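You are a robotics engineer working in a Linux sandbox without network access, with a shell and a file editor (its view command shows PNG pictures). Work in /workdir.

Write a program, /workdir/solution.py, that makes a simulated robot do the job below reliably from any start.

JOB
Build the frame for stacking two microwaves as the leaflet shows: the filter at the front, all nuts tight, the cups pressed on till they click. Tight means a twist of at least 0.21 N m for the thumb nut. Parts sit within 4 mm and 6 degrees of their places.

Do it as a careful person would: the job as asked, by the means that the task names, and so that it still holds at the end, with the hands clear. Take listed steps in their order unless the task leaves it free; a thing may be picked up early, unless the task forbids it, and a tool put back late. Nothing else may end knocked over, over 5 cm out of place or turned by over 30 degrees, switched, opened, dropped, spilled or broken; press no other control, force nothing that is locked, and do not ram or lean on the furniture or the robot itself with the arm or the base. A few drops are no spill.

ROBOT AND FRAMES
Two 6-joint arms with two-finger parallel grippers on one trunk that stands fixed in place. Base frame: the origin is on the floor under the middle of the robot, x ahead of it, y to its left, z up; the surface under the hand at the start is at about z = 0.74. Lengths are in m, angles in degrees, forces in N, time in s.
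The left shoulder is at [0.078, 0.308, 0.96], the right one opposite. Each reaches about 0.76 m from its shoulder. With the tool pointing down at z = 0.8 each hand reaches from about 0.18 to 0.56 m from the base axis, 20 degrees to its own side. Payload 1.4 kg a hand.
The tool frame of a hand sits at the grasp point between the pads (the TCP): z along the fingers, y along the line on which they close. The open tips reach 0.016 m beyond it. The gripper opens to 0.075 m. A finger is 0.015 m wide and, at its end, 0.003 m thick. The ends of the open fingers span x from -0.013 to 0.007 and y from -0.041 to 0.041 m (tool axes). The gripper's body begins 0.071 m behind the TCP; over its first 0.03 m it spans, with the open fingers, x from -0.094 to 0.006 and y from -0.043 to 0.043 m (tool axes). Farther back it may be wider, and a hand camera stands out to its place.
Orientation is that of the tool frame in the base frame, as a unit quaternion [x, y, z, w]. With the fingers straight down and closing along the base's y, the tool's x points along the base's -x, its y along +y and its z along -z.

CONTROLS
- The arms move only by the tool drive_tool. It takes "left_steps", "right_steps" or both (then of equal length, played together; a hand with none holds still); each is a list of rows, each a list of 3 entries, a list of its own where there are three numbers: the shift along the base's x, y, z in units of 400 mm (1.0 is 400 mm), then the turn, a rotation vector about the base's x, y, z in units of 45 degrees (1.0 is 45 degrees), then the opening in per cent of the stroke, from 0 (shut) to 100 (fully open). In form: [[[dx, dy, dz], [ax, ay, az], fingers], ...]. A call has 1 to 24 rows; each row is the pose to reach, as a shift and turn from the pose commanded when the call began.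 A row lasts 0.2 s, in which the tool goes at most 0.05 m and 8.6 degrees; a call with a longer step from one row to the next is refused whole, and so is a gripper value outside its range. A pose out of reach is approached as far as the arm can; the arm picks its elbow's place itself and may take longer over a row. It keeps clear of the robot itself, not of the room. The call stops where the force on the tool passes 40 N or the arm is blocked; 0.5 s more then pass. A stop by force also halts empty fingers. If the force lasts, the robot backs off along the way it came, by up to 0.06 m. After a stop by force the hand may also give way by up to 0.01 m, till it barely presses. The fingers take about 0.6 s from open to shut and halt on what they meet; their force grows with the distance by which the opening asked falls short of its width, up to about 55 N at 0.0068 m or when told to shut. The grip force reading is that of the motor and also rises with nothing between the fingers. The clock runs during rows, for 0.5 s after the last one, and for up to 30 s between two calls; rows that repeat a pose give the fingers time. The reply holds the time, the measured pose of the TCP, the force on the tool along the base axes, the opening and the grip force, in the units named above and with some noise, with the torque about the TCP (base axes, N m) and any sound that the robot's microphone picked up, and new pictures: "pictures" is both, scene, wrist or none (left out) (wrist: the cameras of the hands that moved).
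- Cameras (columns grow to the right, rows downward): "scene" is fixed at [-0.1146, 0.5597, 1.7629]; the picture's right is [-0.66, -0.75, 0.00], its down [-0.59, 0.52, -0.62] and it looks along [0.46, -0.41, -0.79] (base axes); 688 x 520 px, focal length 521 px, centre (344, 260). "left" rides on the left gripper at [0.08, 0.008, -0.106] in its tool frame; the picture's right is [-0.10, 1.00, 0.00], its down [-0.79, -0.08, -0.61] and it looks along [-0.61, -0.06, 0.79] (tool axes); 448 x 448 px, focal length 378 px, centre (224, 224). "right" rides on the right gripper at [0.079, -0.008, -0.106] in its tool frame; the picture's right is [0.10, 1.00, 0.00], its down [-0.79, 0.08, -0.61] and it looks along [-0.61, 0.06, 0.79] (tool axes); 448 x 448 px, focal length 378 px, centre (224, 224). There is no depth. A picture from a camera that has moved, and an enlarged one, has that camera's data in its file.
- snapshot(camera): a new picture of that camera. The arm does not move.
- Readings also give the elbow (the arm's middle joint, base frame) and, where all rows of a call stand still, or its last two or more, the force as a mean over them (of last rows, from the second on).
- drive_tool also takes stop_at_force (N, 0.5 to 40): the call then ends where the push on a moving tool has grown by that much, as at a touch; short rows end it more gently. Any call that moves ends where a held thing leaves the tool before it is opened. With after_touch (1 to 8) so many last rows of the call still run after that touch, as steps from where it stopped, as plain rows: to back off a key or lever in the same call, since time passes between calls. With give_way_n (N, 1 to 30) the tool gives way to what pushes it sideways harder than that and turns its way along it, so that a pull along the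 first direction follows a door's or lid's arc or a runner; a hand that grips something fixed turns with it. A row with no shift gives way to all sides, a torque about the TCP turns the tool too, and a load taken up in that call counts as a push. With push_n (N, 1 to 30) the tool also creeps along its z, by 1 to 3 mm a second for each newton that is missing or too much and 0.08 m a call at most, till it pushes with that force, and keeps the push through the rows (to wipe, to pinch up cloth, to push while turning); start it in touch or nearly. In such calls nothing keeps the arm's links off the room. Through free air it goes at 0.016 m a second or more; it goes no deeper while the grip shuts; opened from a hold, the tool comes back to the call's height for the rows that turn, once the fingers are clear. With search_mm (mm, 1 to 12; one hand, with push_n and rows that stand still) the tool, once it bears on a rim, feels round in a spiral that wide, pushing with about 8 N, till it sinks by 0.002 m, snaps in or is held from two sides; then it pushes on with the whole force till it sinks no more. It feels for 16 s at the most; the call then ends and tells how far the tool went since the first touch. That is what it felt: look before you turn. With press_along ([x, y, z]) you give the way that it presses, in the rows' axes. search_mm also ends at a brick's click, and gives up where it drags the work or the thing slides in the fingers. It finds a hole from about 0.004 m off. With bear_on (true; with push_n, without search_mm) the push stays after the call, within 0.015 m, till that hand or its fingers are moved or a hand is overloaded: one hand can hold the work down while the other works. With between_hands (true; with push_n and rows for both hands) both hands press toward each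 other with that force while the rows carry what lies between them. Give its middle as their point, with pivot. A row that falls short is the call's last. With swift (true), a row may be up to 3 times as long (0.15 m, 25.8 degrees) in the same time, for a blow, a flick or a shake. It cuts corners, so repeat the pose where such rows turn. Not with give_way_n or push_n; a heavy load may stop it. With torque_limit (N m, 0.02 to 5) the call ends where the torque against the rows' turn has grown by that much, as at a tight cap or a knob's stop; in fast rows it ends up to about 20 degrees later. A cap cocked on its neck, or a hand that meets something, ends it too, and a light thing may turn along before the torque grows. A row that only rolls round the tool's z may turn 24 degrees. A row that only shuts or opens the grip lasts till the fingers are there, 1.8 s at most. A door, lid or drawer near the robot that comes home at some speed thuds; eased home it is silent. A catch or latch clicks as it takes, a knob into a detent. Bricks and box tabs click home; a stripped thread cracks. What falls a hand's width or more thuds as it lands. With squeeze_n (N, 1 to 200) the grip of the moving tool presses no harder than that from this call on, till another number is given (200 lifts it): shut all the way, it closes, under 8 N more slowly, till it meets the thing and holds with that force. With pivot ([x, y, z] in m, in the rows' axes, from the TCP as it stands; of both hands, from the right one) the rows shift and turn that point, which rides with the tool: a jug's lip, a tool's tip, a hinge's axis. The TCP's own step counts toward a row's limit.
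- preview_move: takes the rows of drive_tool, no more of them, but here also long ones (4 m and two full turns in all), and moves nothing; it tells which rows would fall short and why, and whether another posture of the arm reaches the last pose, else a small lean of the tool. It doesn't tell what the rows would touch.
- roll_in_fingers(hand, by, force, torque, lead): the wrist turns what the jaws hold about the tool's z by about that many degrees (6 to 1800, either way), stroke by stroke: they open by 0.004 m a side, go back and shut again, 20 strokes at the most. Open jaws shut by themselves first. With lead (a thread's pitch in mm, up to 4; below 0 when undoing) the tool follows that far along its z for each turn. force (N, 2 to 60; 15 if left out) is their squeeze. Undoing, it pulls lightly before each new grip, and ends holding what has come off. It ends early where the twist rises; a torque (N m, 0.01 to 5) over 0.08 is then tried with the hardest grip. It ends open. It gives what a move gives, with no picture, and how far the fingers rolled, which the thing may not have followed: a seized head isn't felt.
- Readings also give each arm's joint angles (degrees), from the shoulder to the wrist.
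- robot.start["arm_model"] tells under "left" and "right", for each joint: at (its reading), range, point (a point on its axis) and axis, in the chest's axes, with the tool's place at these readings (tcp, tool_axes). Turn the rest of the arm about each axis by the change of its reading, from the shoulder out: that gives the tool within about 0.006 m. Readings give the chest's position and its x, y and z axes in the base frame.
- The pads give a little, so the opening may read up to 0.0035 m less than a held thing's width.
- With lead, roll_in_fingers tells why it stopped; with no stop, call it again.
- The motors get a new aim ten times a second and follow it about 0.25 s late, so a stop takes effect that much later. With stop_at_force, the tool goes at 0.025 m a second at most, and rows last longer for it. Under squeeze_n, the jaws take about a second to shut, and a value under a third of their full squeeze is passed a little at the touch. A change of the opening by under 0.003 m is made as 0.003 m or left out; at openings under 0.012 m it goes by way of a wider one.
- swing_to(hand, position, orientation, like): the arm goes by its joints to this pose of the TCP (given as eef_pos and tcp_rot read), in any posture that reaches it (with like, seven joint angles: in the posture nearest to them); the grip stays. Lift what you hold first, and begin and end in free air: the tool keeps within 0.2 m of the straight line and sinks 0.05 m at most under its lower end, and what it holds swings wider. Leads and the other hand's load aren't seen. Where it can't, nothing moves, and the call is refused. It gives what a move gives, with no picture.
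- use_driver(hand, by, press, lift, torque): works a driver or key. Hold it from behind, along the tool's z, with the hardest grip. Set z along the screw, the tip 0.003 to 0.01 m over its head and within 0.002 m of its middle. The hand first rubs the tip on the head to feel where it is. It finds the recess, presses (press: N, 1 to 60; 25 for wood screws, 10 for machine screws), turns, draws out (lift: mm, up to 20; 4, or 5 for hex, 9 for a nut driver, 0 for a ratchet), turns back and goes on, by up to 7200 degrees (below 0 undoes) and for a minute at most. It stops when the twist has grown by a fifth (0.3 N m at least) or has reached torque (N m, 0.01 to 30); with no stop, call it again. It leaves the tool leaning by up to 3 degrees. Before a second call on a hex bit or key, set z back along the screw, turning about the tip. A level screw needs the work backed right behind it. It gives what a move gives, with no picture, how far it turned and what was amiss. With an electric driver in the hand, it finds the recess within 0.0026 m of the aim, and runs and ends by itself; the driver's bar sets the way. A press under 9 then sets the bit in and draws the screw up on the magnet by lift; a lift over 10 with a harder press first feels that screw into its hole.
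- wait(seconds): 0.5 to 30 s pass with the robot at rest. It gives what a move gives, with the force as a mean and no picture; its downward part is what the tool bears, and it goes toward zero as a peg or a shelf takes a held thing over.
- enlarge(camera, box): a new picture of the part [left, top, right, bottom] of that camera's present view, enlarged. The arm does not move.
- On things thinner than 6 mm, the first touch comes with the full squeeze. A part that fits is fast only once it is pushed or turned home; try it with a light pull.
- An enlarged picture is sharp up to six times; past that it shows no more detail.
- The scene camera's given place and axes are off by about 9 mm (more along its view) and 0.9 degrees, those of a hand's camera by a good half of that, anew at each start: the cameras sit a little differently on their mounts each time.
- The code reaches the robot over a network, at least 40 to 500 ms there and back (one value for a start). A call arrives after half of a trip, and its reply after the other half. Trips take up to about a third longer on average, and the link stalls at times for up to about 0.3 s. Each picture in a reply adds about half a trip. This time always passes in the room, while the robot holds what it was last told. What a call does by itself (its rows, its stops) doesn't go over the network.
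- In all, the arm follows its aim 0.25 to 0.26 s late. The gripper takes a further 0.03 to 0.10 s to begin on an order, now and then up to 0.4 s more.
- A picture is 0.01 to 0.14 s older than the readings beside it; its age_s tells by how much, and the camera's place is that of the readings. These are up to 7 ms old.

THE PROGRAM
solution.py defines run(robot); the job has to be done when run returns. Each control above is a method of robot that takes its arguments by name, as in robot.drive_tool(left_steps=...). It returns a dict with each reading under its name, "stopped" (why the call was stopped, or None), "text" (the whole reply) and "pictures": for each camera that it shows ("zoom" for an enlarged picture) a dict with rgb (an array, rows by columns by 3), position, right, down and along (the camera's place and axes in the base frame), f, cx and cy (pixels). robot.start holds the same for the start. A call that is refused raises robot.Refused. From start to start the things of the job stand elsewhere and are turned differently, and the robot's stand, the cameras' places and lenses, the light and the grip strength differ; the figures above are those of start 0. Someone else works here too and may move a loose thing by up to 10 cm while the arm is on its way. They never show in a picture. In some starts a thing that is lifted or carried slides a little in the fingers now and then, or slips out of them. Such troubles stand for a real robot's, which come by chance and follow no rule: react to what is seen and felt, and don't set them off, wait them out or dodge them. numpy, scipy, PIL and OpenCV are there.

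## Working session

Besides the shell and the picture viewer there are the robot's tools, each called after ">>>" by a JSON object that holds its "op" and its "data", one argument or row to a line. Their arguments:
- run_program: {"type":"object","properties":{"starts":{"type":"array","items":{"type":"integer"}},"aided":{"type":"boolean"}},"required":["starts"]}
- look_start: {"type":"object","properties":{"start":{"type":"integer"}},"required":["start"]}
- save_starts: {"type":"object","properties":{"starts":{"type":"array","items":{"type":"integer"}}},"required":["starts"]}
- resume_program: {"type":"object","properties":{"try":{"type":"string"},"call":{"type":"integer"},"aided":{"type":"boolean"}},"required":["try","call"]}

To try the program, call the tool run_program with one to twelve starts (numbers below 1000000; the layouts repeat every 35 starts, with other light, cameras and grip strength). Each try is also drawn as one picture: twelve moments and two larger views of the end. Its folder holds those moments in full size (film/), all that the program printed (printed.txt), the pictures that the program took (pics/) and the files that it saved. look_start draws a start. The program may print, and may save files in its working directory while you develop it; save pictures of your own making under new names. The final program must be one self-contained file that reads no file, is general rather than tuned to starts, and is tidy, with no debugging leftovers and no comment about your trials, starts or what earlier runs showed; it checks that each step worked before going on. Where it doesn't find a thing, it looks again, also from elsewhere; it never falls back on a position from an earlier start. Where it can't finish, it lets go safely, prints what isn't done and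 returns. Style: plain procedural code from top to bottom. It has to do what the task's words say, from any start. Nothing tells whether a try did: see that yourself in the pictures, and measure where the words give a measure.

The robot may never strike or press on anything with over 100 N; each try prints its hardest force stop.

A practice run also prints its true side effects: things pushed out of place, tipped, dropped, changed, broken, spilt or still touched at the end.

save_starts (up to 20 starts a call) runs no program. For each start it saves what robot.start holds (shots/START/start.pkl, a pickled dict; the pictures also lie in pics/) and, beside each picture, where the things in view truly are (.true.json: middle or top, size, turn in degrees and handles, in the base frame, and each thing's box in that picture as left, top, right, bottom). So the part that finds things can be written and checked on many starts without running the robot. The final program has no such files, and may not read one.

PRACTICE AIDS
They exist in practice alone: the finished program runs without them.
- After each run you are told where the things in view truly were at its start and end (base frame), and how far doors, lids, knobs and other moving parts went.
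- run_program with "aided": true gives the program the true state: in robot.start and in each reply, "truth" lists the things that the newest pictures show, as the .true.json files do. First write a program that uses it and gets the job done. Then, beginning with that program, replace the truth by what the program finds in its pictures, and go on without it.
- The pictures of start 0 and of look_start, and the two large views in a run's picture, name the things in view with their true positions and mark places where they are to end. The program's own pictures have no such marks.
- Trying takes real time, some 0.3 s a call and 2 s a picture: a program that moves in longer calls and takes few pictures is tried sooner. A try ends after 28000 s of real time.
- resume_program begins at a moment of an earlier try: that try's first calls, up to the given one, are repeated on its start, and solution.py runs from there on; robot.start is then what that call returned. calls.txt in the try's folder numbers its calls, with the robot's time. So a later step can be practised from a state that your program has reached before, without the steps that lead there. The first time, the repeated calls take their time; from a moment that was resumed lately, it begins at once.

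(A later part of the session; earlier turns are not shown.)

```bash
cd /workdir; cat src/40_vision.py src/45_discover.py
```

```text
# ---------------------------------------------------------------- fitting edges to pictures

def opponent(rgb):
    red, green, blue = np.moveaxis(rgb.astype(np.float32), 2, 0)
    return np.dstack([(red + green + blue) / 3, (red - blue) * 0.6, (red + blue - 2 * green) * 0.35])


def make_view(picture, camera):
    """Edges are found in the picture's tones, but placed in linear light, where blur does not shift them."""
    rgb = picture['rgb']
    return dict(camera=camera, rgb=rgb, f=picture['f'], centre=np.array([picture['cx'], picture['cy']]),
                size=np.array(rgb.shape[1::-1]), tones=opponent(rgb), light=opponent(((rgb + 14.0) / 269) ** 2.4))


def project(view, points):
    """Pixels of points given in the camera's frame."""
    return points[..., :2] / np.maximum(points[..., 2:], MM) * view['f'] + view['centre']


def in_picture(view, points, border=4):
    pixels = project(view, points)
    return (points[..., 2] > 0.02) & np.all((pixels > border) & (pixels < view['size'] - border), axis=-1)


def hidden(eye, points, solids, slack=0.0):
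    """Which points have a solid between them and the eye, more than the slack before them."""
    planes, starts = bundle(solids)
    near = planes[:, :3] @ eye + planes[:, 3]
    far = points @ planes[:, :3].T + planes[:, 3]
    cut = near / (near - far + 1e-12)
    enter = np.maximum.reduceat(np.where(near > 0, np.where(far > 0, 2, cut), -1), starts, axis=1)
    leave = np.minimum.reduceat(np.where((near <= 0) & (far > 0), cut, 1), starts, axis=1)
    before = 1 - slack / np.linalg.norm(points - eye, axis=1, keepdims=True)
    return np.any((enter > 0) & (enter < np.minimum(leave, before)), axis=1)


def in_sight(view, points, name=None):
    """Which points of the room nothing known hides from the camera, the named body apart."""
    eye = where(view['camera'])[:3, 3]
    columns = BODY[view['camera']]['columns']
    grow = MM + math.sqrt(FILTER['cov'][columns, columns][0, 0])
    robot = ROBOT_SOLIDS + arm_solids('left', grow) + arm_solids('right', grow)
    seen = ~hidden(eye, points, robot)
    others = [planes for other in things() if other != name for planes in body_solids(other)]
    return seen & ~hidden(eye, points, others, 4 * MM) if others else seen


def squashing(name):
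    """How the fingers deform a body: a held cup goes oval."""
    body = BODY[name]
    if body['kind'] != 'cup' or body['parent'] not in SIDE:
        return np.eye(4)
    narrow = min(1.0, ARM[body['parent']]['opening'] / 0.039)
    axes = turn(2, math.atan2(-body['pose'][1, 0], body['pose'][1, 1]) / DEG)
    return axes @ np.diag([1 + 0.2 * (1 - narrow), narrow, 1, 1]) @ axes.T


def own_samples(view, name, pose, spacing=4):
    """Visible points on a body's edges, with tangents and edge numbers; pose is in the camera's frame."""
    form, squash = SHAPE[BODY[name]['kind']], squashing(name)
    pose = pose @ squash
    eye = np.linalg.inv(pose)[:3, 3]
    points, tangents, groups = [form['points']], [form['tangents']], [form['groups']]
    for number, (x, y, low, high, radius) in enumerate(form['rounds']):
        distance = math.hypot(eye[0] - x, eye[1] - y)
        heights = np.arange(low + 0.5 * MM, high, 0.7 * MM)
        for side in (0, 1) if distance > radius * 1.2 else ():
            angle = math.atan2(eye[1] - y, eye[0] - x) + (2 * side - 1) * math.acos(radius / distance)
            points.append(block([x + radius * math.cos(angle)], [y + radius * math.sin(angle)], heights))
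            tangents.append(np.tile((0, 0, 1.0), (len(heights), 1)))
            groups.append(np.full(len(heights), 500 + 2 * number + side))
    points, tangents, groups = np.vstack(points), np.vstack(tangents), np.concatenate(groups)
    keep = np.flatnonzero(in_picture(view, moved(pose, points)))
    if len(keep) > 1:
        steps = np.linalg.norm(np.diff(project(view, moved(pose, points[keep])), axis=0), axis=1)
        walked = np.cumsum(np.where(np.diff(keep) == 1, np.minimum(steps, spacing), 0))
        keep = keep[1:][np.diff(walked // spacing, prepend=0) > 0]
    keep = keep[~hidden(eye, points[keep], [placed(planes, np.eye(4), -0.3 * MM) for planes in form['solids']])]
    keep = keep[in_sight(view, moved(where(view['camera']) @ pose, points[keep]), name)]
    return moved(squash, points[keep]), moved(squash, tangents[keep]), groups[keep]


def edge_samples(view, names, pose):
    """The samples of some bodies that move as one, in the frame of the first."""
    samples = []
    for number, name in enumerate(names):
        own = inverse(where(names[0])) @ where(name)
        points, tangents, groups = own_samples(view, name, pose @ own)
        samples.append((moved(own, points), tangents @ own[:3, :3].T, groups + 1000 * number))
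    return [np.concatenate(column) for column in zip(*samples)]


def edge_geometry(view, pose, points, tangents):
    """Pixels, their edge normals, and how the pixels move along those with the body's twist and scale."""
    seen = moved(pose, points)
    pixels = project(view, seen)
    along = project(view, moved(pose, points + tangents * 1e-4)) - pixels
    normals = np.c_[along[:, 1], -along[:, 0]] / (np.linalg.norm(along, axis=1, keepdims=True) + 1e-12)
    rate = np.c_[normals, -np.sum(normals * seen[:, :2], axis=1) / seen[:, 2]] * view['f'] / seen[:, 2:]
    rate = rate @ pose[:3, :3]
    return pixels, normals, np.c_[rate, np.cross(points, rate), np.sum(rate * points, axis=1)]


def nearest_edges(view, pixels, normals, reach):
    """How far along each normal the picture's edge lies, and how strong it is."""
    offsets = np.arange(-reach - 3, reach + 4)
    along = np.c_[-normals[:, 1], normals[:, 0]]
    grid = (pixels[:, None, None] - 0.5 + normals[:, None, None] * offsets[:, None]
            + along[:, None, None] * np.array([-1.5, -0.5, 0.5, 1.5])[:, None, None])
    grid = grid.reshape(len(pixels), -1, 2).astype(np.float32)
    strips = cv2.remap(view['light'], grid, None, cv2.INTER_LINEAR, borderMode=cv2.BORDER_REPLICATE)
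    strips = strips.reshape(len(pixels), 4, len(offsets), 3).mean(axis=1)
    slopes = np.linalg.norm(gaussian_filter1d(strips, 0.8, axis=1, order=1), axis=2)
    before, middle, after = slopes[:, 2:-4], slopes[:, 3:-3], slopes[:, 4:-2]
    peaks = middle * (middle >= before) * (middle >= after) * 112 / strips[:, 3:-3, 0] ** 0.583
    best = np.argmax(peaks / (peaks + 4) * np.exp(-0.5 * (offsets[3:-3] / (0.7 * reach)) ** 2), axis=1)
    a, b, c = (values[np.arange(len(best)), best] for values in (before, middle, after))
    fine = np.clip(0.5 * (a - c) / np.minimum(a - 2 * b + c, -1e-6), -0.6, 0.6)
    return best - reach + fine, peaks[np.arange(len(best)), best]


def edge_map(view):
    """For twelve directions of the normal and each pixel, the nearest edge pixel of that direction."""
    if 'edges' not in view:
        smooth = cv2.GaussianBlur(view['tones'], (0, 0), 1.0)
        dx, dy = cv2.Sobel(smooth, cv2.CV_32F, 1, 0), cv2.Sobel(smooth, cv2.CV_32F, 0, 1)
        edges = cv2.Canny(dx.astype(np.int16), dy.astype(np.int16), 12, 22, L2gradient=True) > 0
        angle = np.arctan2(2 * (dx * dy).sum(axis=2), (dx * dx - dy * dy).sum(axis=2)) / 2 / math.pi * 12
        maps = []
        for direction in range(12):
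            own = edges & (np.abs((angle - direction + 6) % 12 - 6) < 1.1)
            labels = cv2.distanceTransformWithLabels(np.uint8(~own), cv2.DIST_L2, 3, labelType=cv2.DIST_LABEL_PIXEL)[1]
            maps.append(np.float32(np.vstack([(-999, -999), np.argwhere(own)[:, ::-1] + 0.5]))[labels])
        view.update(edges=np.array(maps), contours=np.uint8(edges))
    return view['edges']


def search_edges(view, names, pose, cov):
    """A few good poses within a covariance of this one: many random starts are drawn to the nearest edges."""
    points, tangents, groups = edge_samples(view, names, pose)
    if len(points) < 12:
        return []
    pick = np.argsort(RANDOM.random(len(points)) * np.sqrt(np.bincount(groups)[groups]))[:120]
    points = points[pick]
    _, normals, rates = edge_geometry(view, pose, points, tangents[pick])
    rates = rates[:, :6]
    width = math.sqrt(np.trace(rates.T @ rates @ cov) / len(points))
    if width < 0.7:
        return []
    direction = np.round(np.arctan2(normals[:, 1], normals[:, 0]) / math.pi * 12).astype(int) % 12
    outer = (rates[:, :, None] * rates[:, None, :]).reshape(-1, 36)
    prior = np.linalg.inv(cov)
    count = int(np.clip(60 * width, 80, 1200))
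    twists = RANDOM.normal(size=(count, 6)) @ np.linalg.cholesky(cov).T * 1.2
    scales = 2 * max(width / 2, 1) ** RANDOM.random((count, 1))
    for step in range(13):
        turned = pose[:3, :3] @ Rotation.from_rotvec(twists[:, 3:]).as_matrix()
        seen = points @ turned.transpose(0, 2, 1) + moved(pose, twists[:, :3])[:, None]
        pixels = project(view, seen)
        column, row = np.moveaxis(np.clip(pixels, 0, view['size'] - 1).astype(int), 2, 0)
        gaps = edge_map(view)[direction, row, column] - pixels
        squares = np.sum(gaps ** 2, axis=2)
        scores = np.mean(1 / (1 + squares / (2.5 if step > 7 else 6)), axis=1)
        order = np.argsort(0.003 * np.sum((twists @ prior) * twists, axis=1) - scores)
        if step == 12:
            break
        weights = 0.3 / scales ** 2 / (1 + squares / scales ** 2) ** 2
        normal = (weights @ outer).reshape(-1, 6, 6) + 2 * prior
        gradient = (weights * np.sum(gaps * normals, axis=2)) @ rates - twists @ prior * (step > 3)
        twists = twists + np.linalg.solve(normal, gradient[:, :, None])[:, :, 0]
        scales = np.maximum(scales * 0.7, 1.5)
        if step in (3, 5, 7):
            twists, scales = twists[order[:len(order) // 3 + 8]], scales[order[:len(order) // 3 + 8]]
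    best = []
    for six in twists[order]:
        if all(np.abs(rates @ (six - other)).max() > 2.5 for other in best):
            best.append(six)
    return [pose @ twist(six) for six in best[:3]]


def fit_edges(view, names, pose, expected, cov):
    """Refines a pose in the camera's frame; gives it with the picture's information and its support."""
    prior = np.linalg.inv(cov)
    size = SHAPE[BODY[names[0]]['kind']]['size']
    points, tangents, groups = edge_samples(view, names, pose)
    if len(points) < 12:
        return None
    member = groups[:, None] == np.unique(groups)
    unsure = np.where(np.unique(groups) >= 500, 0.4 * MM, 0.1 * MM)
    for reach, tolerance in ((4, 1.5), (3, 1.0), (2, 0.7)):
        pixels, normals, rates = edge_geometry(view, pose, points, tangents)
        gaps, strength = nearest_edges(view, pixels, normals, reach)
        bias = 0.2 ** 2 + (unsure * view['f'] / np.linalg.norm(moved(pose, points), axis=1).mean()) ** 2
        offset = untwist(inverse(expected) @ pose)
        step = np.zeros(6)
        for _ in range(3):
            left = gaps - rates[:, :6] @ step
            weights = (strength > 1.2) / (0.25 ** 2 + (1.5 / (strength + 1e-3)) ** 2) / (1 + (left / tolerance) ** 2) ** 2
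            table = np.c_[rates, gaps]
            shared = (member * weights[:, None]).T @ table
            normal = (table.T * weights) @ table - (shared.T / (1 / bias + weights @ member)) @ shared
            normal -= np.outer(normal[:, 6], normal[6]) / (normal[6, 6] + (size / (0.3 * MM)) ** 2)
            information, pull = normal[:6, :6], normal[:6, 7] + normal[:6, :6] @ offset
            step = np.linalg.solve(information + prior, pull) - offset
        pose = pose @ twist(step)
    left = gaps - rates[:, :6] @ step
    good = (strength > 1.5) & (np.abs(left) < 0.8 + member @ np.sqrt(bias))
    blur = np.linalg.inv(np.eye(6) + information @ spread(0.08, 0.08, 0.08, *[0.15 * MM / size / DEG] * 3))
    offset = offset + step
    return dict(pose=pose, information=blur @ information, pull=blur @ (pull - information @ offset),
                support=good.mean(), count=len(good),
                surprise=math.sqrt(offset @ prior @ offset),
                dbg=(pixels + normals * gaps[:, None], good, points, groups, left, strength, normals))  #dbg


def match(view, name, guesses=(), around=None, riders=()):
    """Fits a body, with its riders, where it is expected or else around each of some guesses at its pose in the room."""
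    camera = where(view['camera'])
    expected = inverse(camera) @ where(name)
    cov = doubt(name, view['camera']) + spread(0.05, 0.05, 0.05, 0.02, 0.02, 0.02)
    starts = []
    for pose in [inverse(camera) @ guess for guess in guesses] or [expected]:
        starts += [pose] + search_edges(view, [name, *riders], pose, around if guesses else cov)
    fits = [fit_edges(view, [name, *riders], pose, expected, cov) for pose in starts]
    return max(filter(None, fits), key=lambda fit: fit['support'] - 0.002 * fit['surprise'] ** 2, default=None)


def sight(view, name, guesses=(), around=None, support=0.5):
    """Measures a body in a picture: True if it is found, False if not, None if it is out of view."""
    fit = match(view, name, guesses, around)
    found = fit and bool(fit['support'] >= support and fit['surprise'] < 6)
    dbg_sight(view, name, fit, found)  #dbg
    if found:
        fuse(name, view['camera'], fit['pose'], fit['information'], fit['pull'])
    return found


def colour_mask(view, colour):
    """Where the picture shows a colour, with the holes in coloured things filled."""
    if colour not in view:
        red, green, blue = np.moveaxis(cv2.GaussianBlur(view['rgb'].astype(np.float32), (0, 0), 0.8) + 4, 2, 0)
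        masks = dict(red=(red > 2.1 * green) & (red > 2.1 * blue) & (green < 1.35 * blue) & (red > 50),
                     blue=(blue > 1.45 * red) & (blue > 1.2 * green) & (blue > 24),
                     orange=(red > 0.97 * green) & (green > 1.44 * blue) & (red > 50),
                     black=np.maximum(red, np.maximum(green, blue)) < max(62, 0.48 * np.median(red[:len(red) // 3])))
        mask = cv2.morphologyEx(np.uint8(masks[colour]), cv2.MORPH_CLOSE, np.ones((5, 5), np.uint8))
        if colour != 'black':
            cv2.drawContours(mask, cv2.findContours(mask, cv2.RETR_EXTERNAL, cv2.CHAIN_APPROX_SIMPLE)[0], -1, 1, -1)
        view[colour] = np.float32(mask)
    return view[colour]


def on_level(view, pixels, height):
    """The points of a level plane that some pixels show."""
    camera = where(view['camera'])
    pixels = np.atleast_2d(pixels)
    rays = np.c_[(pixels - view['centre']) / view['f'], np.ones(len(pixels))] @ camera[:3, :3].T
    return camera[:3, 3] + rays * (height - camera[2, 3]) / np.minimum(rays[:, 2:], -1e-3)


# ---------------------------------------------------------------- finding the small parts by their colour

COLOUR = {'pillar': 'blue', 'nut': 'orange', 'cup': 'black', 'stop': 'red'}
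# The ways in which each kind can rest on a level top, the usual one first.
PANEL_RESTS = [shift(z=0.032), shift(z=0.0015) @ turn(0, 90)]
RESTS = {
    'pillar': [shift(z=0.025), shift(z=0.02) @ turn(0, 90)],
    'nut': [shift(z=0.00725), shift(z=0.00725) @ turn(0, 180), shift(z=0.0145) @ turn(0, 90)],
    'cup': [shift(z=0.009), shift(z=0.02) @ turn(0, 90)],
    'stop': [shift(z=0.0245), shift(z=0.007) @ turn(1, 90), shift(z=0.018) @ turn(0, 90), shift(z=0.0245) @ turn(0, 180)],
    'rail': [shift(z=0.025), shift(z=0.005)], 'short vent': PANEL_RESTS, 'long vent': PANEL_RESTS, 'filter': PANEL_RESTS,
}
COMPASS = ring(0, 0, 0, 1, 16)[:-1, :2]


def new_name(kind):
    return next('%s %d' % (kind, number) for number in range(1, 99) if '%s %d' % (kind, number) not in BODY)


def carried(poses, points):
    """The points as each of several poses places them."""
    return points @ poses[:, :3, :3].transpose(0, 2, 1) + poses[:, None, :3, 3]


def outlines(view, kind, poses):
    """For poses in the camera's frame: the pixel of the part's middle, and the steps from it to its outline."""
    pixels = project(view, carried(poses, SHAPE[kind]['corners']))
    rims = np.take_along_axis(pixels, np.argmax(pixels @ COMPASS.T, axis=1)[:, :, None], axis=1)
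    middles = project(view, poses[:, None, :3, 3])
    return middles, np.concatenate([rims, (rims + np.roll(rims, 1, axis=1)) / 2], axis=1) - middles


def sample(image, pixels):
    return cv2.remap(image, np.float32(pixels - 0.5), None, cv2.INTER_LINEAR, borderMode=cv2.BORDER_REPLICATE)


def colour_share(view, name, pose, rings=(0.45, 0.8)):
    """How much of a part at this pose in the room shows its colour, and how much of it is in sight."""
    kind, camera = BODY[name]['kind'], where(view['camera'])
    local = inverse(camera) @ pose
    middles, steps = outlines(view, kind, local[None])
    pixels = np.concatenate([middles + steps * share for share in rings], axis=1)
    points = np.c_[(pixels[0] - view['centre']) / view['f'], np.ones(pixels.shape[1])] * local[2, 3]
    seen = in_picture(view, points) & in_sight(view, moved(camera, points), name)
    return sample(colour_mask(view, COLOUR[kind]), pixels)[0][seen].sum() / max(seen.sum(), 1), seen.mean()


def rest_guesses(view, kind, pixels):
    """For each way of resting, the pose on the table whose outline best fits the colour round some pixels."""
    mask = cv2.GaussianBlur(colour_mask(view, COLOUR[kind]), (0, 0), 1.5)
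    back, level, guesses = inverse(where(view['camera'])), TABLE + 0.004, []
    for rest in RESTS[kind]:
        places = on_level(view, pixels[RANDOM.integers(len(pixels), size=300)], level + rest[2, 3])
        tries = np.c_[places[:, :2], RANDOM.normal((level, 0, 0, 0), (0, 0.02, 0.02, 9), (300, 4))]
        for scatter in (1, 0.6, 0.35, 0.2):
            poses = np.tile(np.eye(4), (len(tries), 1, 1))
            poses[:, :3, :3] = Rotation.from_euler('ZYX', tries[:, :2:-1]).as_matrix()
            poses[:, :3, 3] = tries[:, :3]
            middles, steps = outlines(view, kind, back @ poses @ rest)
            scores = sum(weight * sample(mask, middles + steps * share).mean(axis=1)
                         for share, weight in ((0.5, 0.3), (0.88, 0.7), (1.14, -0.6)))
            scores -= np.sum((tries[:, 3:5] / 0.9) ** 2, axis=1) + ((tries[:, 2] - level) / 0.05) ** 2
            order = np.argsort(-scores)
            tries = np.repeat(tries[order[:10]], 15, axis=0)
            tries[np.arange(150) % 15 > 0] += RANDOM.normal(0, (0.004, 0.004, 0.003, 0.1, 0.1, 0.3), (140, 6)) * scatter
        guesses.append((scores[order[0]] + 0.08 * (not guesses), poses[order[0]] @ rest))
    return sorted(guesses, key=lambda guess: -guess[0])


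def enter_part(view, kind, pixels):
    """Fits a new part of this kind round some pixels, and enters it if it is borne out."""
    name, guesses, fits = new_name(kind), rest_guesses(view, kind, pixels), []
    for score, pose in guesses:
        if score > max(0.8 if kind == 'cup' else 0.55, guesses[0][0] - 0.2):
            put_body(name, kind, None, pose, spread(5, 5, 5, 8, 8, 8))
            fit = match(view, name, [pose], spread(1.5, 1.5, 1.5, 5, 5, 5))
            if fit:
                fits.append((fit['support'] + score, pose, fit))
    if fits:
        _, pose, fit = max(fits, key=lambda entry: entry[0])
        put_body(name, kind, None, pose, spread(5, 5, 5, 8, 8, 8))
        pose = where(view['camera']) @ fit['pose']
        share, seen = colour_share(view, name, pose)
        beside = colour_share(view, name, pose, (1.2, 1.35))[0]
        found = fit['support'] > 0.6 and share > 0.8 and seen > 0.7 and beside < (0.25 if kind == 'cup' else 0.45)
        dbg_sight(view, name, dict(fit, note='new %s share %.2f seen %.2f beside %.2f' % (['%.2f' % g[0] for g in guesses], share, seen, beside)), found)  #dbg
        if found:
            fuse(name, view['camera'], fit['pose'], fit['information'], fit['pull'])
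            return
    if name in BODY:
        forget(name)


def loose(kind):
    return [name for name, body in BODY.items() if body['kind'] == kind and body['parent'] is None]


def review(view, kinds=COLOUR):
    """Brings the loose small parts up to date: measures them, forgets those that are gone, enters new ones."""
    eye = where(view['camera'])[:3, 3]
    for kind in kinds:
        for name in loose(kind):
            if colour_share(view, name, where(name))[1] > 0.6:
                sight(view, name, support=0.45)
                if colour_share(view, name, where(name))[0] < 0.7:
                    forget(name)
        pixels = np.argwhere(colour_mask(view, COLOUR[kind])[2::4, 2::4])[:, ::-1] * 4 + 2.5
        points = on_level(view, pixels, TABLE + 0.012)
        keep = (np.abs(points - (0.47, 0, TABLE)) < (0.37, 0.85, 1)).all(axis=1) & (np.linalg.norm(points - eye, axis=1) < 0.6)
        if kind == 'stop':
            keep &= (np.abs(moved(inverse(where('plate')), points)[:, :2] - (-0.09, 0)) > (0.036, 0.086)).any(axis=1)
        for _ in range(6):
            keep[keep] = in_sight(view, points[keep])
            if keep.sum() < 8 or not FILTER['free']:
                break
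            gaps = np.linalg.norm(points[keep][::keep.sum() // 200 + 1, None] - points, axis=2)
            near = gaps[np.argmax((keep & (gaps < 0.015)).sum(axis=1) - 0.3 * (keep & (gaps < 0.05)).sum(axis=1))]
            if (keep & (near < 0.02)).sum() >= 6:
                enter_part(view, kind, pixels[keep & (near < 0.02)])
            keep &= near > 0.025


# ---------------------------------------------------------------- finding the rails and panels by their edges

def evidence_in(view):
    """What a view tells for and against edges, by direction and pixel, with its straight lines and dark places."""
    grid = np.dstack(np.meshgrid(*map(np.arange, view['size']))) + np.float32(0.5)
    near = 1 / (1 + np.sum((edge_map(view) - grid) ** 2, axis=3, dtype=np.float32) / 6)
    coarse = grid[4::8, 4::8]
    clear = in_sight(view, on_level(view, coarse.reshape(-1, 2), TABLE + 0.04)).reshape(coarse.shape[:2])
    clear = cv2.erode(cv2.resize(np.float32(clear), view['size']), np.ones((7, 7)), borderValue=0)
    lines = cv2.HoughLinesP(view['contours'] * np.uint8(clear), 1, DEG / 2, 35, minLineLength=45, maxLineGap=4)
    return dict(edges=np.float16([(layer - cv2.blur(layer, (31, 31)) - 0.12) * clear for layer in near]),
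                dark=(colour_mask(view, 'black') - 0.5) * clear, pose=where(view['camera']),
                lines=[[on_level(view, ends.reshape(2, 2) + 0.5, level) for level in (0, 1e-3)]
                       for ends in (lines if lines is not None else ())],
                **{key: view[key] for key in ('f', 'centre', 'size')})


def long_scores(seen, kind, rest, poses):
    """How well one view's evidence bears out a long part at each of some places."""
    form = SHAPE[kind]
    heights = moved(rest, form['points'])[:, 2]
    odds = np.random.default_rng(0).random(len(heights)) * np.bincount(form['groups'])[form['groups']] ** 0.4
    pick = np.argsort(odds + 99 * (heights < heights.min() + MM / 2))[:200]
    local = inverse(seen['pose']) @ poses @ rest
    pixels = project(seen, carried(local, form['points'][pick]))
    steps = project(seen, carried(local, form['points'][pick] + form['tangents'][pick] * MM)) - pixels
    direction = np.round(np.arctan2(-steps[..., 0], steps[..., 1]) / math.pi * 12).astype(int) % 12
    column, row = np.moveaxis(np.clip(pixels, 0, seen['size'] - 1).astype(int), 2, 0)
    scores = seen['edges'][direction, row, column].mean(axis=1, dtype=float)
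    if kind == 'filter':
        inside = project(seen, carried(local, block(np.linspace(-0.21, 0.21, 30), (0,), (-0.005, 0.018))))
        column, row = np.moveaxis(np.clip(inside, 0, seen['size'] - 1).astype(int), 2, 0)
        scores += 0.4 * seen['dark'][row, column].mean(axis=1)
    return scores


def long_guess(evidence, kind, rest, near, reach):
    """The best place for a long part within a reach (along, across, degrees) of a place, with its score."""
    corners = moved(rest, SHAPE[kind]['corners'][:8])
    offsets = block(np.arange(-0.6, 0.6, 0.008) * SHAPE[kind]['size'], np.unique(corners[:, 1]), (corners[:, 2].max(),))
    places = [np.zeros((0, 4, 4))]
    for seen in evidence:
        poses = [np.zeros((0, 4, 4))]
        for low, high in seen['lines']:
            a, b = low + (high - low) * (TABLE + offsets[0, 2]) / 1e-3
            for flip in (0, 180):
                line = shift(*(a + b) / 2) @ turn(2, math.atan2(b[1] - a[1], b[0] - a[0]) / DEG + flip)
                if angle_between(line, near) < reach[2]:
                    centres = moved(line, -offsets)
                    centres = centres[(np.abs(moved(inverse(near), centres)[:, :2]) < reach[:2]).all(axis=1)]
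                    poses.append(np.tile(line, (len(centres), 1, 1)))
                    poses[-1][:, :3, 3] = centres
        poses = np.concatenate(poses)
        places.append(poses[np.argsort(-long_scores(seen, kind, rest, poses))[:150]])
    places = np.concatenate(places)
    for scatter in (1, 0.7, 0.4, 0.3) if len(places) else ():
        scores = sum(long_scores(seen, kind, rest, places) for seen in evidence)
        best = places[np.argsort(-scores)[:20]]
        places = np.array([pose @ twist(RANDOM.normal(0, (0.003, 0.002, 0.001, 0, 0, 0.012)) * scatter * (i > 0))
                           for pose in best for i in range(15)])
    return (scores.max(), best[0] @ rest) if len(places) else (0.0, None)
```

```bash
cd /workdir; cat src/50_motion.py src/60_survey.py
```

```text
# ---------------------------------------------------------------- moving the arms

FRICTION = np.outer((-1, 1), (0.3, 0.6, 0.5, 0.35, 0.35, 0.3))  # by how much each joint trails, either way
STIFFNESS = np.array([80, 80, 80, 10, 10, 10]) * DEG
LEVER = np.array([0.5, 0.5, 0.4, 0.28, 0.22, 0.15]) * DEG
SOUNDS = []


class Setback(Exception):
    """A step did not work out."""


def call(robot, control, **arguments):
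    reply = getattr(robot, control)(**arguments)
    if 'left_eef_pos' in reply:
        take_readings(reply)
    SOUNDS.extend(line for line in reply['text'].splitlines() if line.startswith('heard'))
    dbg_call(control, arguments, reply)  #dbg
    return reply


def snapshot(robot, camera):
    """A picture with fresh readings, taken at rest."""
    call(robot, 'wait', seconds=0.5)
    return make_view(call(robot, 'snapshot', camera=camera)['pictures'][camera], camera + ' camera')


def enlarged(robot, view, point, radius):
    """A new, sharper picture of the part of a view that lies within a radius of a point of the room."""
    seen = moved(inverse(where(view['camera'])), point)
    half = int(np.clip(radius * view['f'] / max(seen[2], MM), 40, view['size'].min() / 2))
    left, top = (int(value) for value in np.clip(project(view, seen) - half, 0, view['size'] - 2 * half))
    reply = call(robot, 'enlarge', camera=view['camera'].split()[0], box=[left, top, left + 2 * half, top + 2 * half])
    return make_view(reply['pictures']['zoom'], view['camera'])


def send(robot, poses, hold=0, **options):
    """Plays commanded tool poses, given for one hand or both, with each hand's present grip."""
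    poses = {hand: list(path) + [path[-1]] * hold for hand, path in poses.items()}
    for first in range(0, len(next(iter(poses.values()))), 24):
        steps = {}
        for hand, path in poses.items():
            arm, before = ARM[hand], ARM[hand]['command']
            steps[hand + '_steps'] = [[((pose[:3, 3] - before[:3, 3]) / 0.4).tolist(),
                                       (untwist(pose @ inverse(before))[3:] / (45 * DEG)).tolist(), arm['grip']]
                                      for pose in path[first:first + 24]]
            arm['command'] = path[first:first + 24][-1]
        reply = call(robot, 'drive_tool', pictures='none', **steps, **options)
        if reply['stopped'] or 'out of reach' in reply['text'] or 'push_n' in options:
            for hand in poses:
                ARM[hand].update(command=ARM[hand]['read'], synced=False)
            break
    return reply


def synchronise(robot, hand):
    """Makes the commanded pose known again after a stop; the tool must be in free air."""
    arm = ARM[hand]
    if not arm['synced']:
        pose = arm['command']
        call(robot, 'swing_to', hand=hand, position=pose[:3, 3].tolist(),
             orientation=Rotation.from_matrix(pose[:3, :3]).as_quat().tolist())
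        arm['synced'] = True


def solve(hand, tool):
    """True joint angles for a tool pose in the room, or None."""
    return arm_joints(hand, inverse(BODY[hand + ' base']['pose']) @ tool)


def as_read(hand, q):
    read = q
    for _ in range(4):
        read = q - joint_errors(hand, read)
    return read


def joint_room(hand, q):
    """Degrees left to the nearest joint limit."""
    if q is None:
        return -99.0
    q = q - ARM[hand]['terms'][:6]
    return min((q - USABLE_LOW).min(), (HIGH - q).min())


def fixtures(hand, ignore=(), floor=0.04):
    """The solids that a hand must keep clear of; the floor stands for all that may lie on the table unseen."""
    solids = [placed(TABLE_SOLID, shift(z=floor)), placed(LEAFLET_SOLID, where('plate'))] + ROBOT_SOLIDS
    for name in things():
        if name not in ignore and BODY[name]['parent'] != hand:
            solids += body_solids(name)
    return solids


def obstacles(hand):
    return bundle(fixtures(hand) + arm_solids(OTHER[hand]))


def tool_balls(opening, load=None):
    """Balls that fill the gripper, and the load (kind, pose in the tool frame) if there is one."""
    finger = FINGER_BALLS + (0, opening / 2, 0, 0)
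    racks = [(x, s * (opening / 2 + 0.015), -0.066, 0.012) for x in (-0.085, -0.05, -0.012) for s in (1, -1)]
    balls = [finger, finger * (1, -1, 1, 1), racks, TOOL_BALLS]
    if load:
        own = SHAPE[load[0]]['balls']
        balls.append(np.c_[moved(load[1], own[:, :3]), own[:, 3]])
    return np.vstack(balls)


def load_of(hand):
    held = ARM[hand]['held']
    return held and (BODY[held]['kind'], BODY[held]['pose'])


def gap(scene, centres, radii):
    planes, starts = scene
    depths = np.maximum.reduceat(planes[:, :3] @ centres.T + planes[:, 3:], starts, axis=0)
    return (depths.min(axis=0) - radii).min()


def clearance(hand, q, scene, balls):
    frames = true_frames(hand, q)
    parts = [(frames[6], balls), (frames[2], LINK_BALLS[2]), (frames[3], LINK_BALLS[3])]
    return gap(scene, np.vstack([moved(frame, own[:, :3]) for frame, own in parts]),
               np.concatenate([own[:, 3] for _, own in parts]))


def travel(a, b):
    """Roughly how far some part of the arm goes between two postures, in metres."""
    return np.linalg.norm((b - a) * LEVER)


def plan(hand, goal, margin=0.025):
    """Postures by way of which the arm gets to the goal with room to spare, or None."""
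    scene, balls = obstacles(hand), tool_balls(ARM[hand]['opening'], load_of(hand))
    start = true_joints(hand)
    ends = [(q, clearance(hand, q, scene, balls) - MM) for q in (start, goal)]

    def free(a, b):
        for share in RANDOM.permutation(np.linspace(0, 1, int(travel(a, b) / 0.015) + 2)):
            q = a + (b - a) * share
            if clearance(hand, q, scene, balls) < min([margin] + [room + 0.1 * travel(q, end) for end, room in ends]):
                return False
        return True

    if free(start, goal):
        return [goal]
    for scatter in (6, 12, 20, 35):
        ways = []
        for _ in range(60):
            offset = (RANDOM.normal(size=6) * (0.5, 0.7, 0.7, 1, 0.5, 0.5) - (0, 0.7, 0.3, 0, 0, 0)) * scatter
            shares = RANDOM.uniform(0, 1, 1) if RANDOM.random() < 0.4 else RANDOM.uniform(0, 0.2, 2) * (1, -1) + (0, 1)
            ways.append([start] + [np.clip(start + (goal - start) * share + offset, USABLE_LOW + 5, HIGH - 5)
                                   for share in shares] + [goal])
        for way in sorted(ways, key=lambda way: sum(map(travel, way[:-1], way[1:]))):
            if all(map(free, way[:-1], way[1:])):
                return way[1:]
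    return None


def rows_to(hand, before, after, pace):
    """Commanded poses from one commanded posture to another, at a share of the top speed."""
    count = 1
    while True:
        poses = [arm_frames(hand, before + (after - before) * i / count)[6] for i in range(count + 1)]
        worst = max(max(np.linalg.norm(a[:3, 3] - b[:3, 3]) / 0.048, angle_between(a, b) / 8.3)
                    for a, b in zip(poses[:-1], poses[1:])) / pace
        if worst <= 1:
            return poses[1:]
        count = int(math.ceil(count * worst))


def sag(hand, q):
    """What has to be added to the joints' commands to bear the load."""
    return (weight_torques(hand, q) - weight_torques(hand, q, weight_of(hand))) / STIFFNESS


def commands(hand, postures, pace):
    """Commanded poses that lead the arm through true postures, ahead of it by what its joints trail."""
    arm = ARM[hand]
    postures = [as_read(hand, q) for q in [solve(hand, where(hand))] + postures]
    before, poses = arm_joints(hand, arm['command']), []
    ahead, turned = before - postures[0] - sag(hand, postures[0]), postures[0]
    for q in postures[1:]:
        moving = np.abs(q - turned) * LEVER > 0.15 * MM
        arm['way'] = np.where(moving, np.sign(q - turned), arm['way'] * (len(poses) > 0))
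        ahead = np.where(moving, arm['lag'][(arm['way'] > 0) * 1, range(6)], ahead)
        turned = np.where(moving, q, turned)
        after = np.clip(q + ahead + sag(hand, q), LOW, HIGH)
        poses += rows_to(hand, before, after, pace)
        before = after
    return poses


def go(robot, hand, q):
    way, load = plan(hand, q), load_of(hand)
    if way:
        synchronise(robot, hand)
        send(robot, {hand: commands(hand, way, 0.4 if load and load[0] not in COLOUR else 1.0)}, 1)
    return bool(way)


def line(hand, goal, step):
    """True postures along the straight way to a tool pose."""
    start = where(hand)
    count = int(max(np.linalg.norm(goal[:3, 3] - start[:3, 3]), angle_between(start, goal) * 0.004) / step) + 1
    postures = [solve(hand, between(start, goal, (i + 1) / count)) for i in range(count)]
    if min(joint_room(hand, q) for q in postures) < -2:
        raise Setback('a pose is out of reach')
    return postures


def glide(robot, hand, goal, step=0.02, hold=1, **options):
    return send(robot, {hand: commands(hand, line(hand, goal, step), 1.0)}, hold, **options)


def miss(hand, goal, points):
    """How far some points of the tool are from where the goal has them."""
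    return moved(where(hand), points) - moved(goal, points)


def nudge(robot, hand, steps, hold=1, **options):
    """Moves the command by some shifts, each counted from where it is now."""
    return send(robot, {hand: [shift(*step) @ ARM[hand]['command'] for step in steps]}, hold, **options)


def hover(robot, hand, goal, points, near, tries=6):
    """Brings some points of the tool over their goals, coming down anew each time so that friction acts alike."""
    arm = ARM[hand]
    centre = moved(goal, np.mean(points, axis=0))
    for _ in range(tries):
        off = miss(hand, goal, points)
        dbg_hover(hand, goal, off)  #dbg
        if np.linalg.norm(off * (1, 1, 0.3), axis=1).max() < near and angle_between(where(hand), goal) < 1.5:
            return True
        error = untwist(shift(*-centre) @ where(hand) @ inverse(goal) @ shift(*centre))
        gain = 0.9 if np.abs(off).max() > 5 * MM else np.array([0.65, 0.65, 0.45, 0.5, 0.5, 0.5])
        aim = shift(*centre) @ twist(-gain * error) @ shift(*-centre) @ arm['command']
        heights = (10, 15, 15, 12, 9, 6, 4, 2, 0)
        send(robot, {hand: [between(arm['command'], shift(z=0.005) @ aim, 0.5)] + [shift(z=z * MM) @ aim for z in heights]}, 1)
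    return False


def press(robot, hand, point, force, pace=0.3):
    """Sets the joints' commands off their readings so that a point of the tool bears on something with a force."""
    arm = ARM[hand]
    frames = true_frames(hand, true_joints(hand))
    torques = np.r_[force, np.cross(moved(frames[6], point), force)] @ joint_twists(hand, frames)
    before = arm_joints(hand, arm['command'])
    after = np.clip(arm_joints(hand, arm['read']) + torques / STIFFNESS + sag(hand, arm['q']), LOW, HIGH)
    return send(robot, {hand: rows_to(hand, before, after, min(pace, travel(before, after) * 8 + 0.01))}, 1)


def relax(robot, hand):
    """Takes the push out of an arm that touches something."""
    press(robot, hand, (0, 0, 0), np.zeros(3))


def set_grip(robot, hand, opening, hold=3, **options):
    ARM[hand]['grip'] = float(np.clip(opening / 0.075 * 100, 0, 100))
    return send(robot, {hand: [ARM[hand]['command']]}, hold, **options)


def viewing_pose(hand, target, distance, attitude):
    """The tool pose with this attitude that shows the target above the fingers in the picture."""
    ray = np.array([0, -0.2, 1]) / math.hypot(0.2, 1)
    offset = moved(attitude @ BODY[hand + ' camera']['pose'], ray * distance)
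    return shift(*(np.array(target) - offset)) @ attitude


def look(robot, hand, target, distance, yaw, tilt, side=0.0, name=None):
    """A picture of a point, from the reachable place with a clear view that is most like the one asked for."""
    scene, balls = obstacles(hand), tool_balls(ARM[hand]['opening'], load_of(hand))
    screens = ROBOT_SOLIDS + arm_solids(OTHER[hand]) + [
        planes for other in things() if other not in (name, ARM[hand]['held']) for planes in body_solids(other)]
    changes = block(range(-120, 121, 15), range(-48, 49, 8), (0, -0.15, 0.15, 0.3, 0.6, 1.0))
    for more_yaw, more_tilt, farther in changes[np.argsort(np.sum((changes / (30, 12, 0.15)) ** 2, axis=1))]:
        tool = viewing_pose(hand, target, distance * (1 + farther), pointing(yaw + more_yaw, tilt + more_tilt, side))
        q = solve(hand, tool)
        if joint_room(hand, q) < 4 or clearance(hand, q, scene, balls) < 0.025:
            continue
        eye = (tool @ BODY[hand + ' camera']['pose'])[:3, 3]
        if not hidden(eye, np.array([target], float), screens, 0.025)[0] and go(robot, hand, q):
            return snapshot(robot, hand)
    return None


# ---------------------------------------------------------------- finding the plate and calibrating

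PARK = np.array([-35.0, -15, 95, 75, 90, 0])
# Point of the plate, distance, yaw, tilt and sideways tilt of the left hand's views of it.
PLATE_VIEWS = [((-0.09, 0.03), 0.36, -50, -10, 0), ((-0.1, 0.17), 0.27, -10, -20, 0), ((-0.1, 0.15), 0.3, -100, -15, 0),
               ((0.1, 0.18), 0.3, -50, 0, 0), ((0.12, 0.2), 0.28, 15, 15, 0), ((0.1, 0.2), 0.3, -10, 0, 25),
               ((-0.09, 0.17), 0.27, 45, -10, 0), ((0.0, 0.15), 0.33, -20, 0, -25), ((-0.1, -0.12), 0.33, -75, 20, 0)]


def park(robot, hand):
    if travel(true_joints(hand), PARK) > 0.05:
        go(robot, hand, PARK)


def label_in(view):
    """The plate's pose in the room as its red label gives it, or None."""
    mask = cv2.morphologyEx(np.uint8(colour_mask(view, 'red')), cv2.MORPH_CLOSE, np.ones((9, 9), np.uint8))
    for contour in cv2.findContours(mask, cv2.RETR_EXTERNAL, cv2.CHAIN_APPROX_NONE)[0]:
        points = on_level(view, contour[:, 0] + 0.5, TABLE + 3 * MM)
        (x, y), (narrow, wide), angle = cv2.minAreaRect(np.float32(points[:, :2]))
        if narrow > wide:
            narrow, wide, angle = wide, narrow, angle + 90
        if 0.03 < narrow < 0.055 and 0.115 < wide < 0.17:
            return shift(x, y, TABLE) @ turn(2, (angle + 90) % 180 - 90) @ shift(0.09)
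    return None


def calibrate(robot):
    """Finds the plate, and the errors of both arms and cameras from views of it."""
    put_body('plate', 'plate', None, shift(0.43, 0, TABLE), spread(80, 80, 0.01, 0.001, 0.001, 10))
    prior = (FILTER['cov'].copy(), {name: body['pose'] for name, body in BODY.items()},
             {hand: arm['terms'].copy() for hand, arm in ARM.items()})
    sightings = []

    def note(hand, fit):
        sightings.append((hand, {key: ARM[hand][key] for key in POSTURE}, fit))
        adjust(prior, sightings)

    for hand, s in SIDE.items():
        park(robot, OTHER[hand])
        for x, y in ((0.34, 0), (0.3, 0.12), (0.3, -0.12), (0.42, 0.1), (0.42, -0.1)):
            target = moved(where('plate'), (-0.09, 0, 0)) if sightings else (x, y, TABLE)
            view = look(robot, hand, target, 0.36, -50 * s, -10)
            pose = view and label_in(view)
            if pose is not None:
                label = adjoint(shift(-0.09))
                note(hand, dict(pose=inverse(where(view['camera'])) @ pose, pull=np.zeros(6),
                                information=np.linalg.inv(label @ spread(4, 4, 15, 30, 30, 2.5) @ label.T)))
                break
        if not sightings:
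            raise Setback('the plate is not to be seen')
        seen = 0
        for number, ((x, y), distance, yaw, tilt, side) in enumerate(PLATE_VIEWS * 2):
            if number:
                view = look(robot, hand, moved(where('plate'), (x, s * y, 0.01)), distance, s * yaw, tilt, s * side)
            fit = view and match(view, 'plate')
            dbg_sight(view, 'plate', fit, fit and fit['support'] > 0.78)  #dbg
            if fit and fit['support'] > 0.78:
                note(hand, fit)
                seen += 1
            if seen >= 7 and number >= len(PLATE_VIEWS) - 1:
                break
        if seen < 4:
            raise Setback('the %s hand cannot make out the plate' % hand)


# ---------------------------------------------------------------- looking over the table

# Point beside the plate, yaw and tilt of the left hand's views of its side of the table.
TABLE_VIEWS = [((-0.2, 0.38), 25, -20), ((-0.2, 0.62), 40, -20), ((0.02, 0.62), 30, -20), ((0.0, 0.4), 80, 0),
               ((0.22, 0.52), 15, -10), ((0.22, 0.28), 0, -10), ((0.22, 0.1), -15, 0), ((-0.22, 0.1), -100, -10)]
# Where to begin the search for a long part: its place beside the plate, and the reach of the search.
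LONG_PARTS = {'rail': (shift(0, 0.32), (0.22, 0.08, 25)), 'short vent': (shift(0, 0.075), (0.08, 0.02, 6)),
              'long vent': (shift(0.23) @ turn(2, 90), (0.2, 0.08, 25)),
              'filter': (shift(-0.22) @ turn(2, 90), (0.2, 0.08, 25))}


def views_of_table(robot, hand, scatter=0.0):
    """Pictures of one side of the table, one after the other, from places that scatter by so much."""
    s = SIDE[hand]
    park(robot, OTHER[hand])
    for (x, y), yaw, tilt in TABLE_VIEWS:
        dx, dy, more_yaw = RANDOM.normal(0, (1, 1, 400)) * scatter
        view = look(robot, hand, moved(where('plate'), (x + dx, s * y + dy, 0)), 0.42, s * yaw + more_yaw, tilt)
        if view:
            review(view)
            yield view


def enter_long(evidence, kind, near, reach, rests):
    """Enters the long part of this kind that the evidence shows near a place; gives its name or None."""
    near = shift(near[0, 3], near[1, 3], TABLE) @ turn(2, math.atan2(near[1, 0], near[0, 0]) / DEG)
    score, pose = max((long_guess(evidence, kind, rest, near, reach) for rest in rests), key=lambda guess: guess[0])
    dbg_log('long', kind, score, None if pose is None else pose[:3, 3])  #dbg
    if score < 0.08:
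        return None
    name = new_name(kind)
    put_body(name, kind, None, pose, spread(6, 3, 3, 2, 0.7, 1))
    return name


def survey(robot):
    """Finds the parts that lie round the plate."""
    evidence = [evidence_in(view) for hand in ('right', 'left') for view in views_of_table(robot, hand)]
    for s in (1, -1):
        place, reach = LONG_PARTS['rail']
        rail = enter_long(evidence, 'rail', where('plate') @ shift(y=s * place[1, 3]), reach, RESTS['rail'][:1])
        if rail:
            place, reach = LONG_PARTS['short vent']
            enter_long(evidence, 'short vent', where(rail) @ shift(y=s * place[1, 3]), reach, PANEL_RESTS[:1])
    for kind in ('long vent', 'filter'):
        place, reach = LONG_PARTS[kind]
        enter_long(evidence, kind, where('plate') @ place, reach, PANEL_RESTS[:1])


def look_from_shoulder(robot, hand, point, distance, name=None, more_yaw=0.0):
    """A picture of a point from the side on which the hand's shoulder lies."""
    x, y = point[0] - 0.06, point[1] - 0.3 * SIDE[hand]
    tilt = float(np.clip((math.hypot(x, y) - 0.5) * 100, -20, 20))
    return look(robot, hand, point, distance, math.atan2(y, x) / DEG + more_yaw, tilt, name=name)


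def search_long(robot, kind, near, reach):
    """Looks for a long part round a place from several sides; gives its name or None."""
    evidence = []
    for hand in SIDE:
        if SIDE[hand] * near[1, 3] > -0.2:
            park(robot, OTHER[hand])
            for along, more_yaw in ((-0.3, -30), (0.3, 30), (0, 0)):
                point = moved(near, (along * SHAPE[kind]['size'], 0, 0))
                view = look_from_shoulder(robot, hand, (*point[:2], TABLE), 0.42, more_yaw=more_yaw)
                if view:
                    evidence.append(evidence_in(view))
    return enter_long(evidence, kind, near, reach, RESTS[kind])
```

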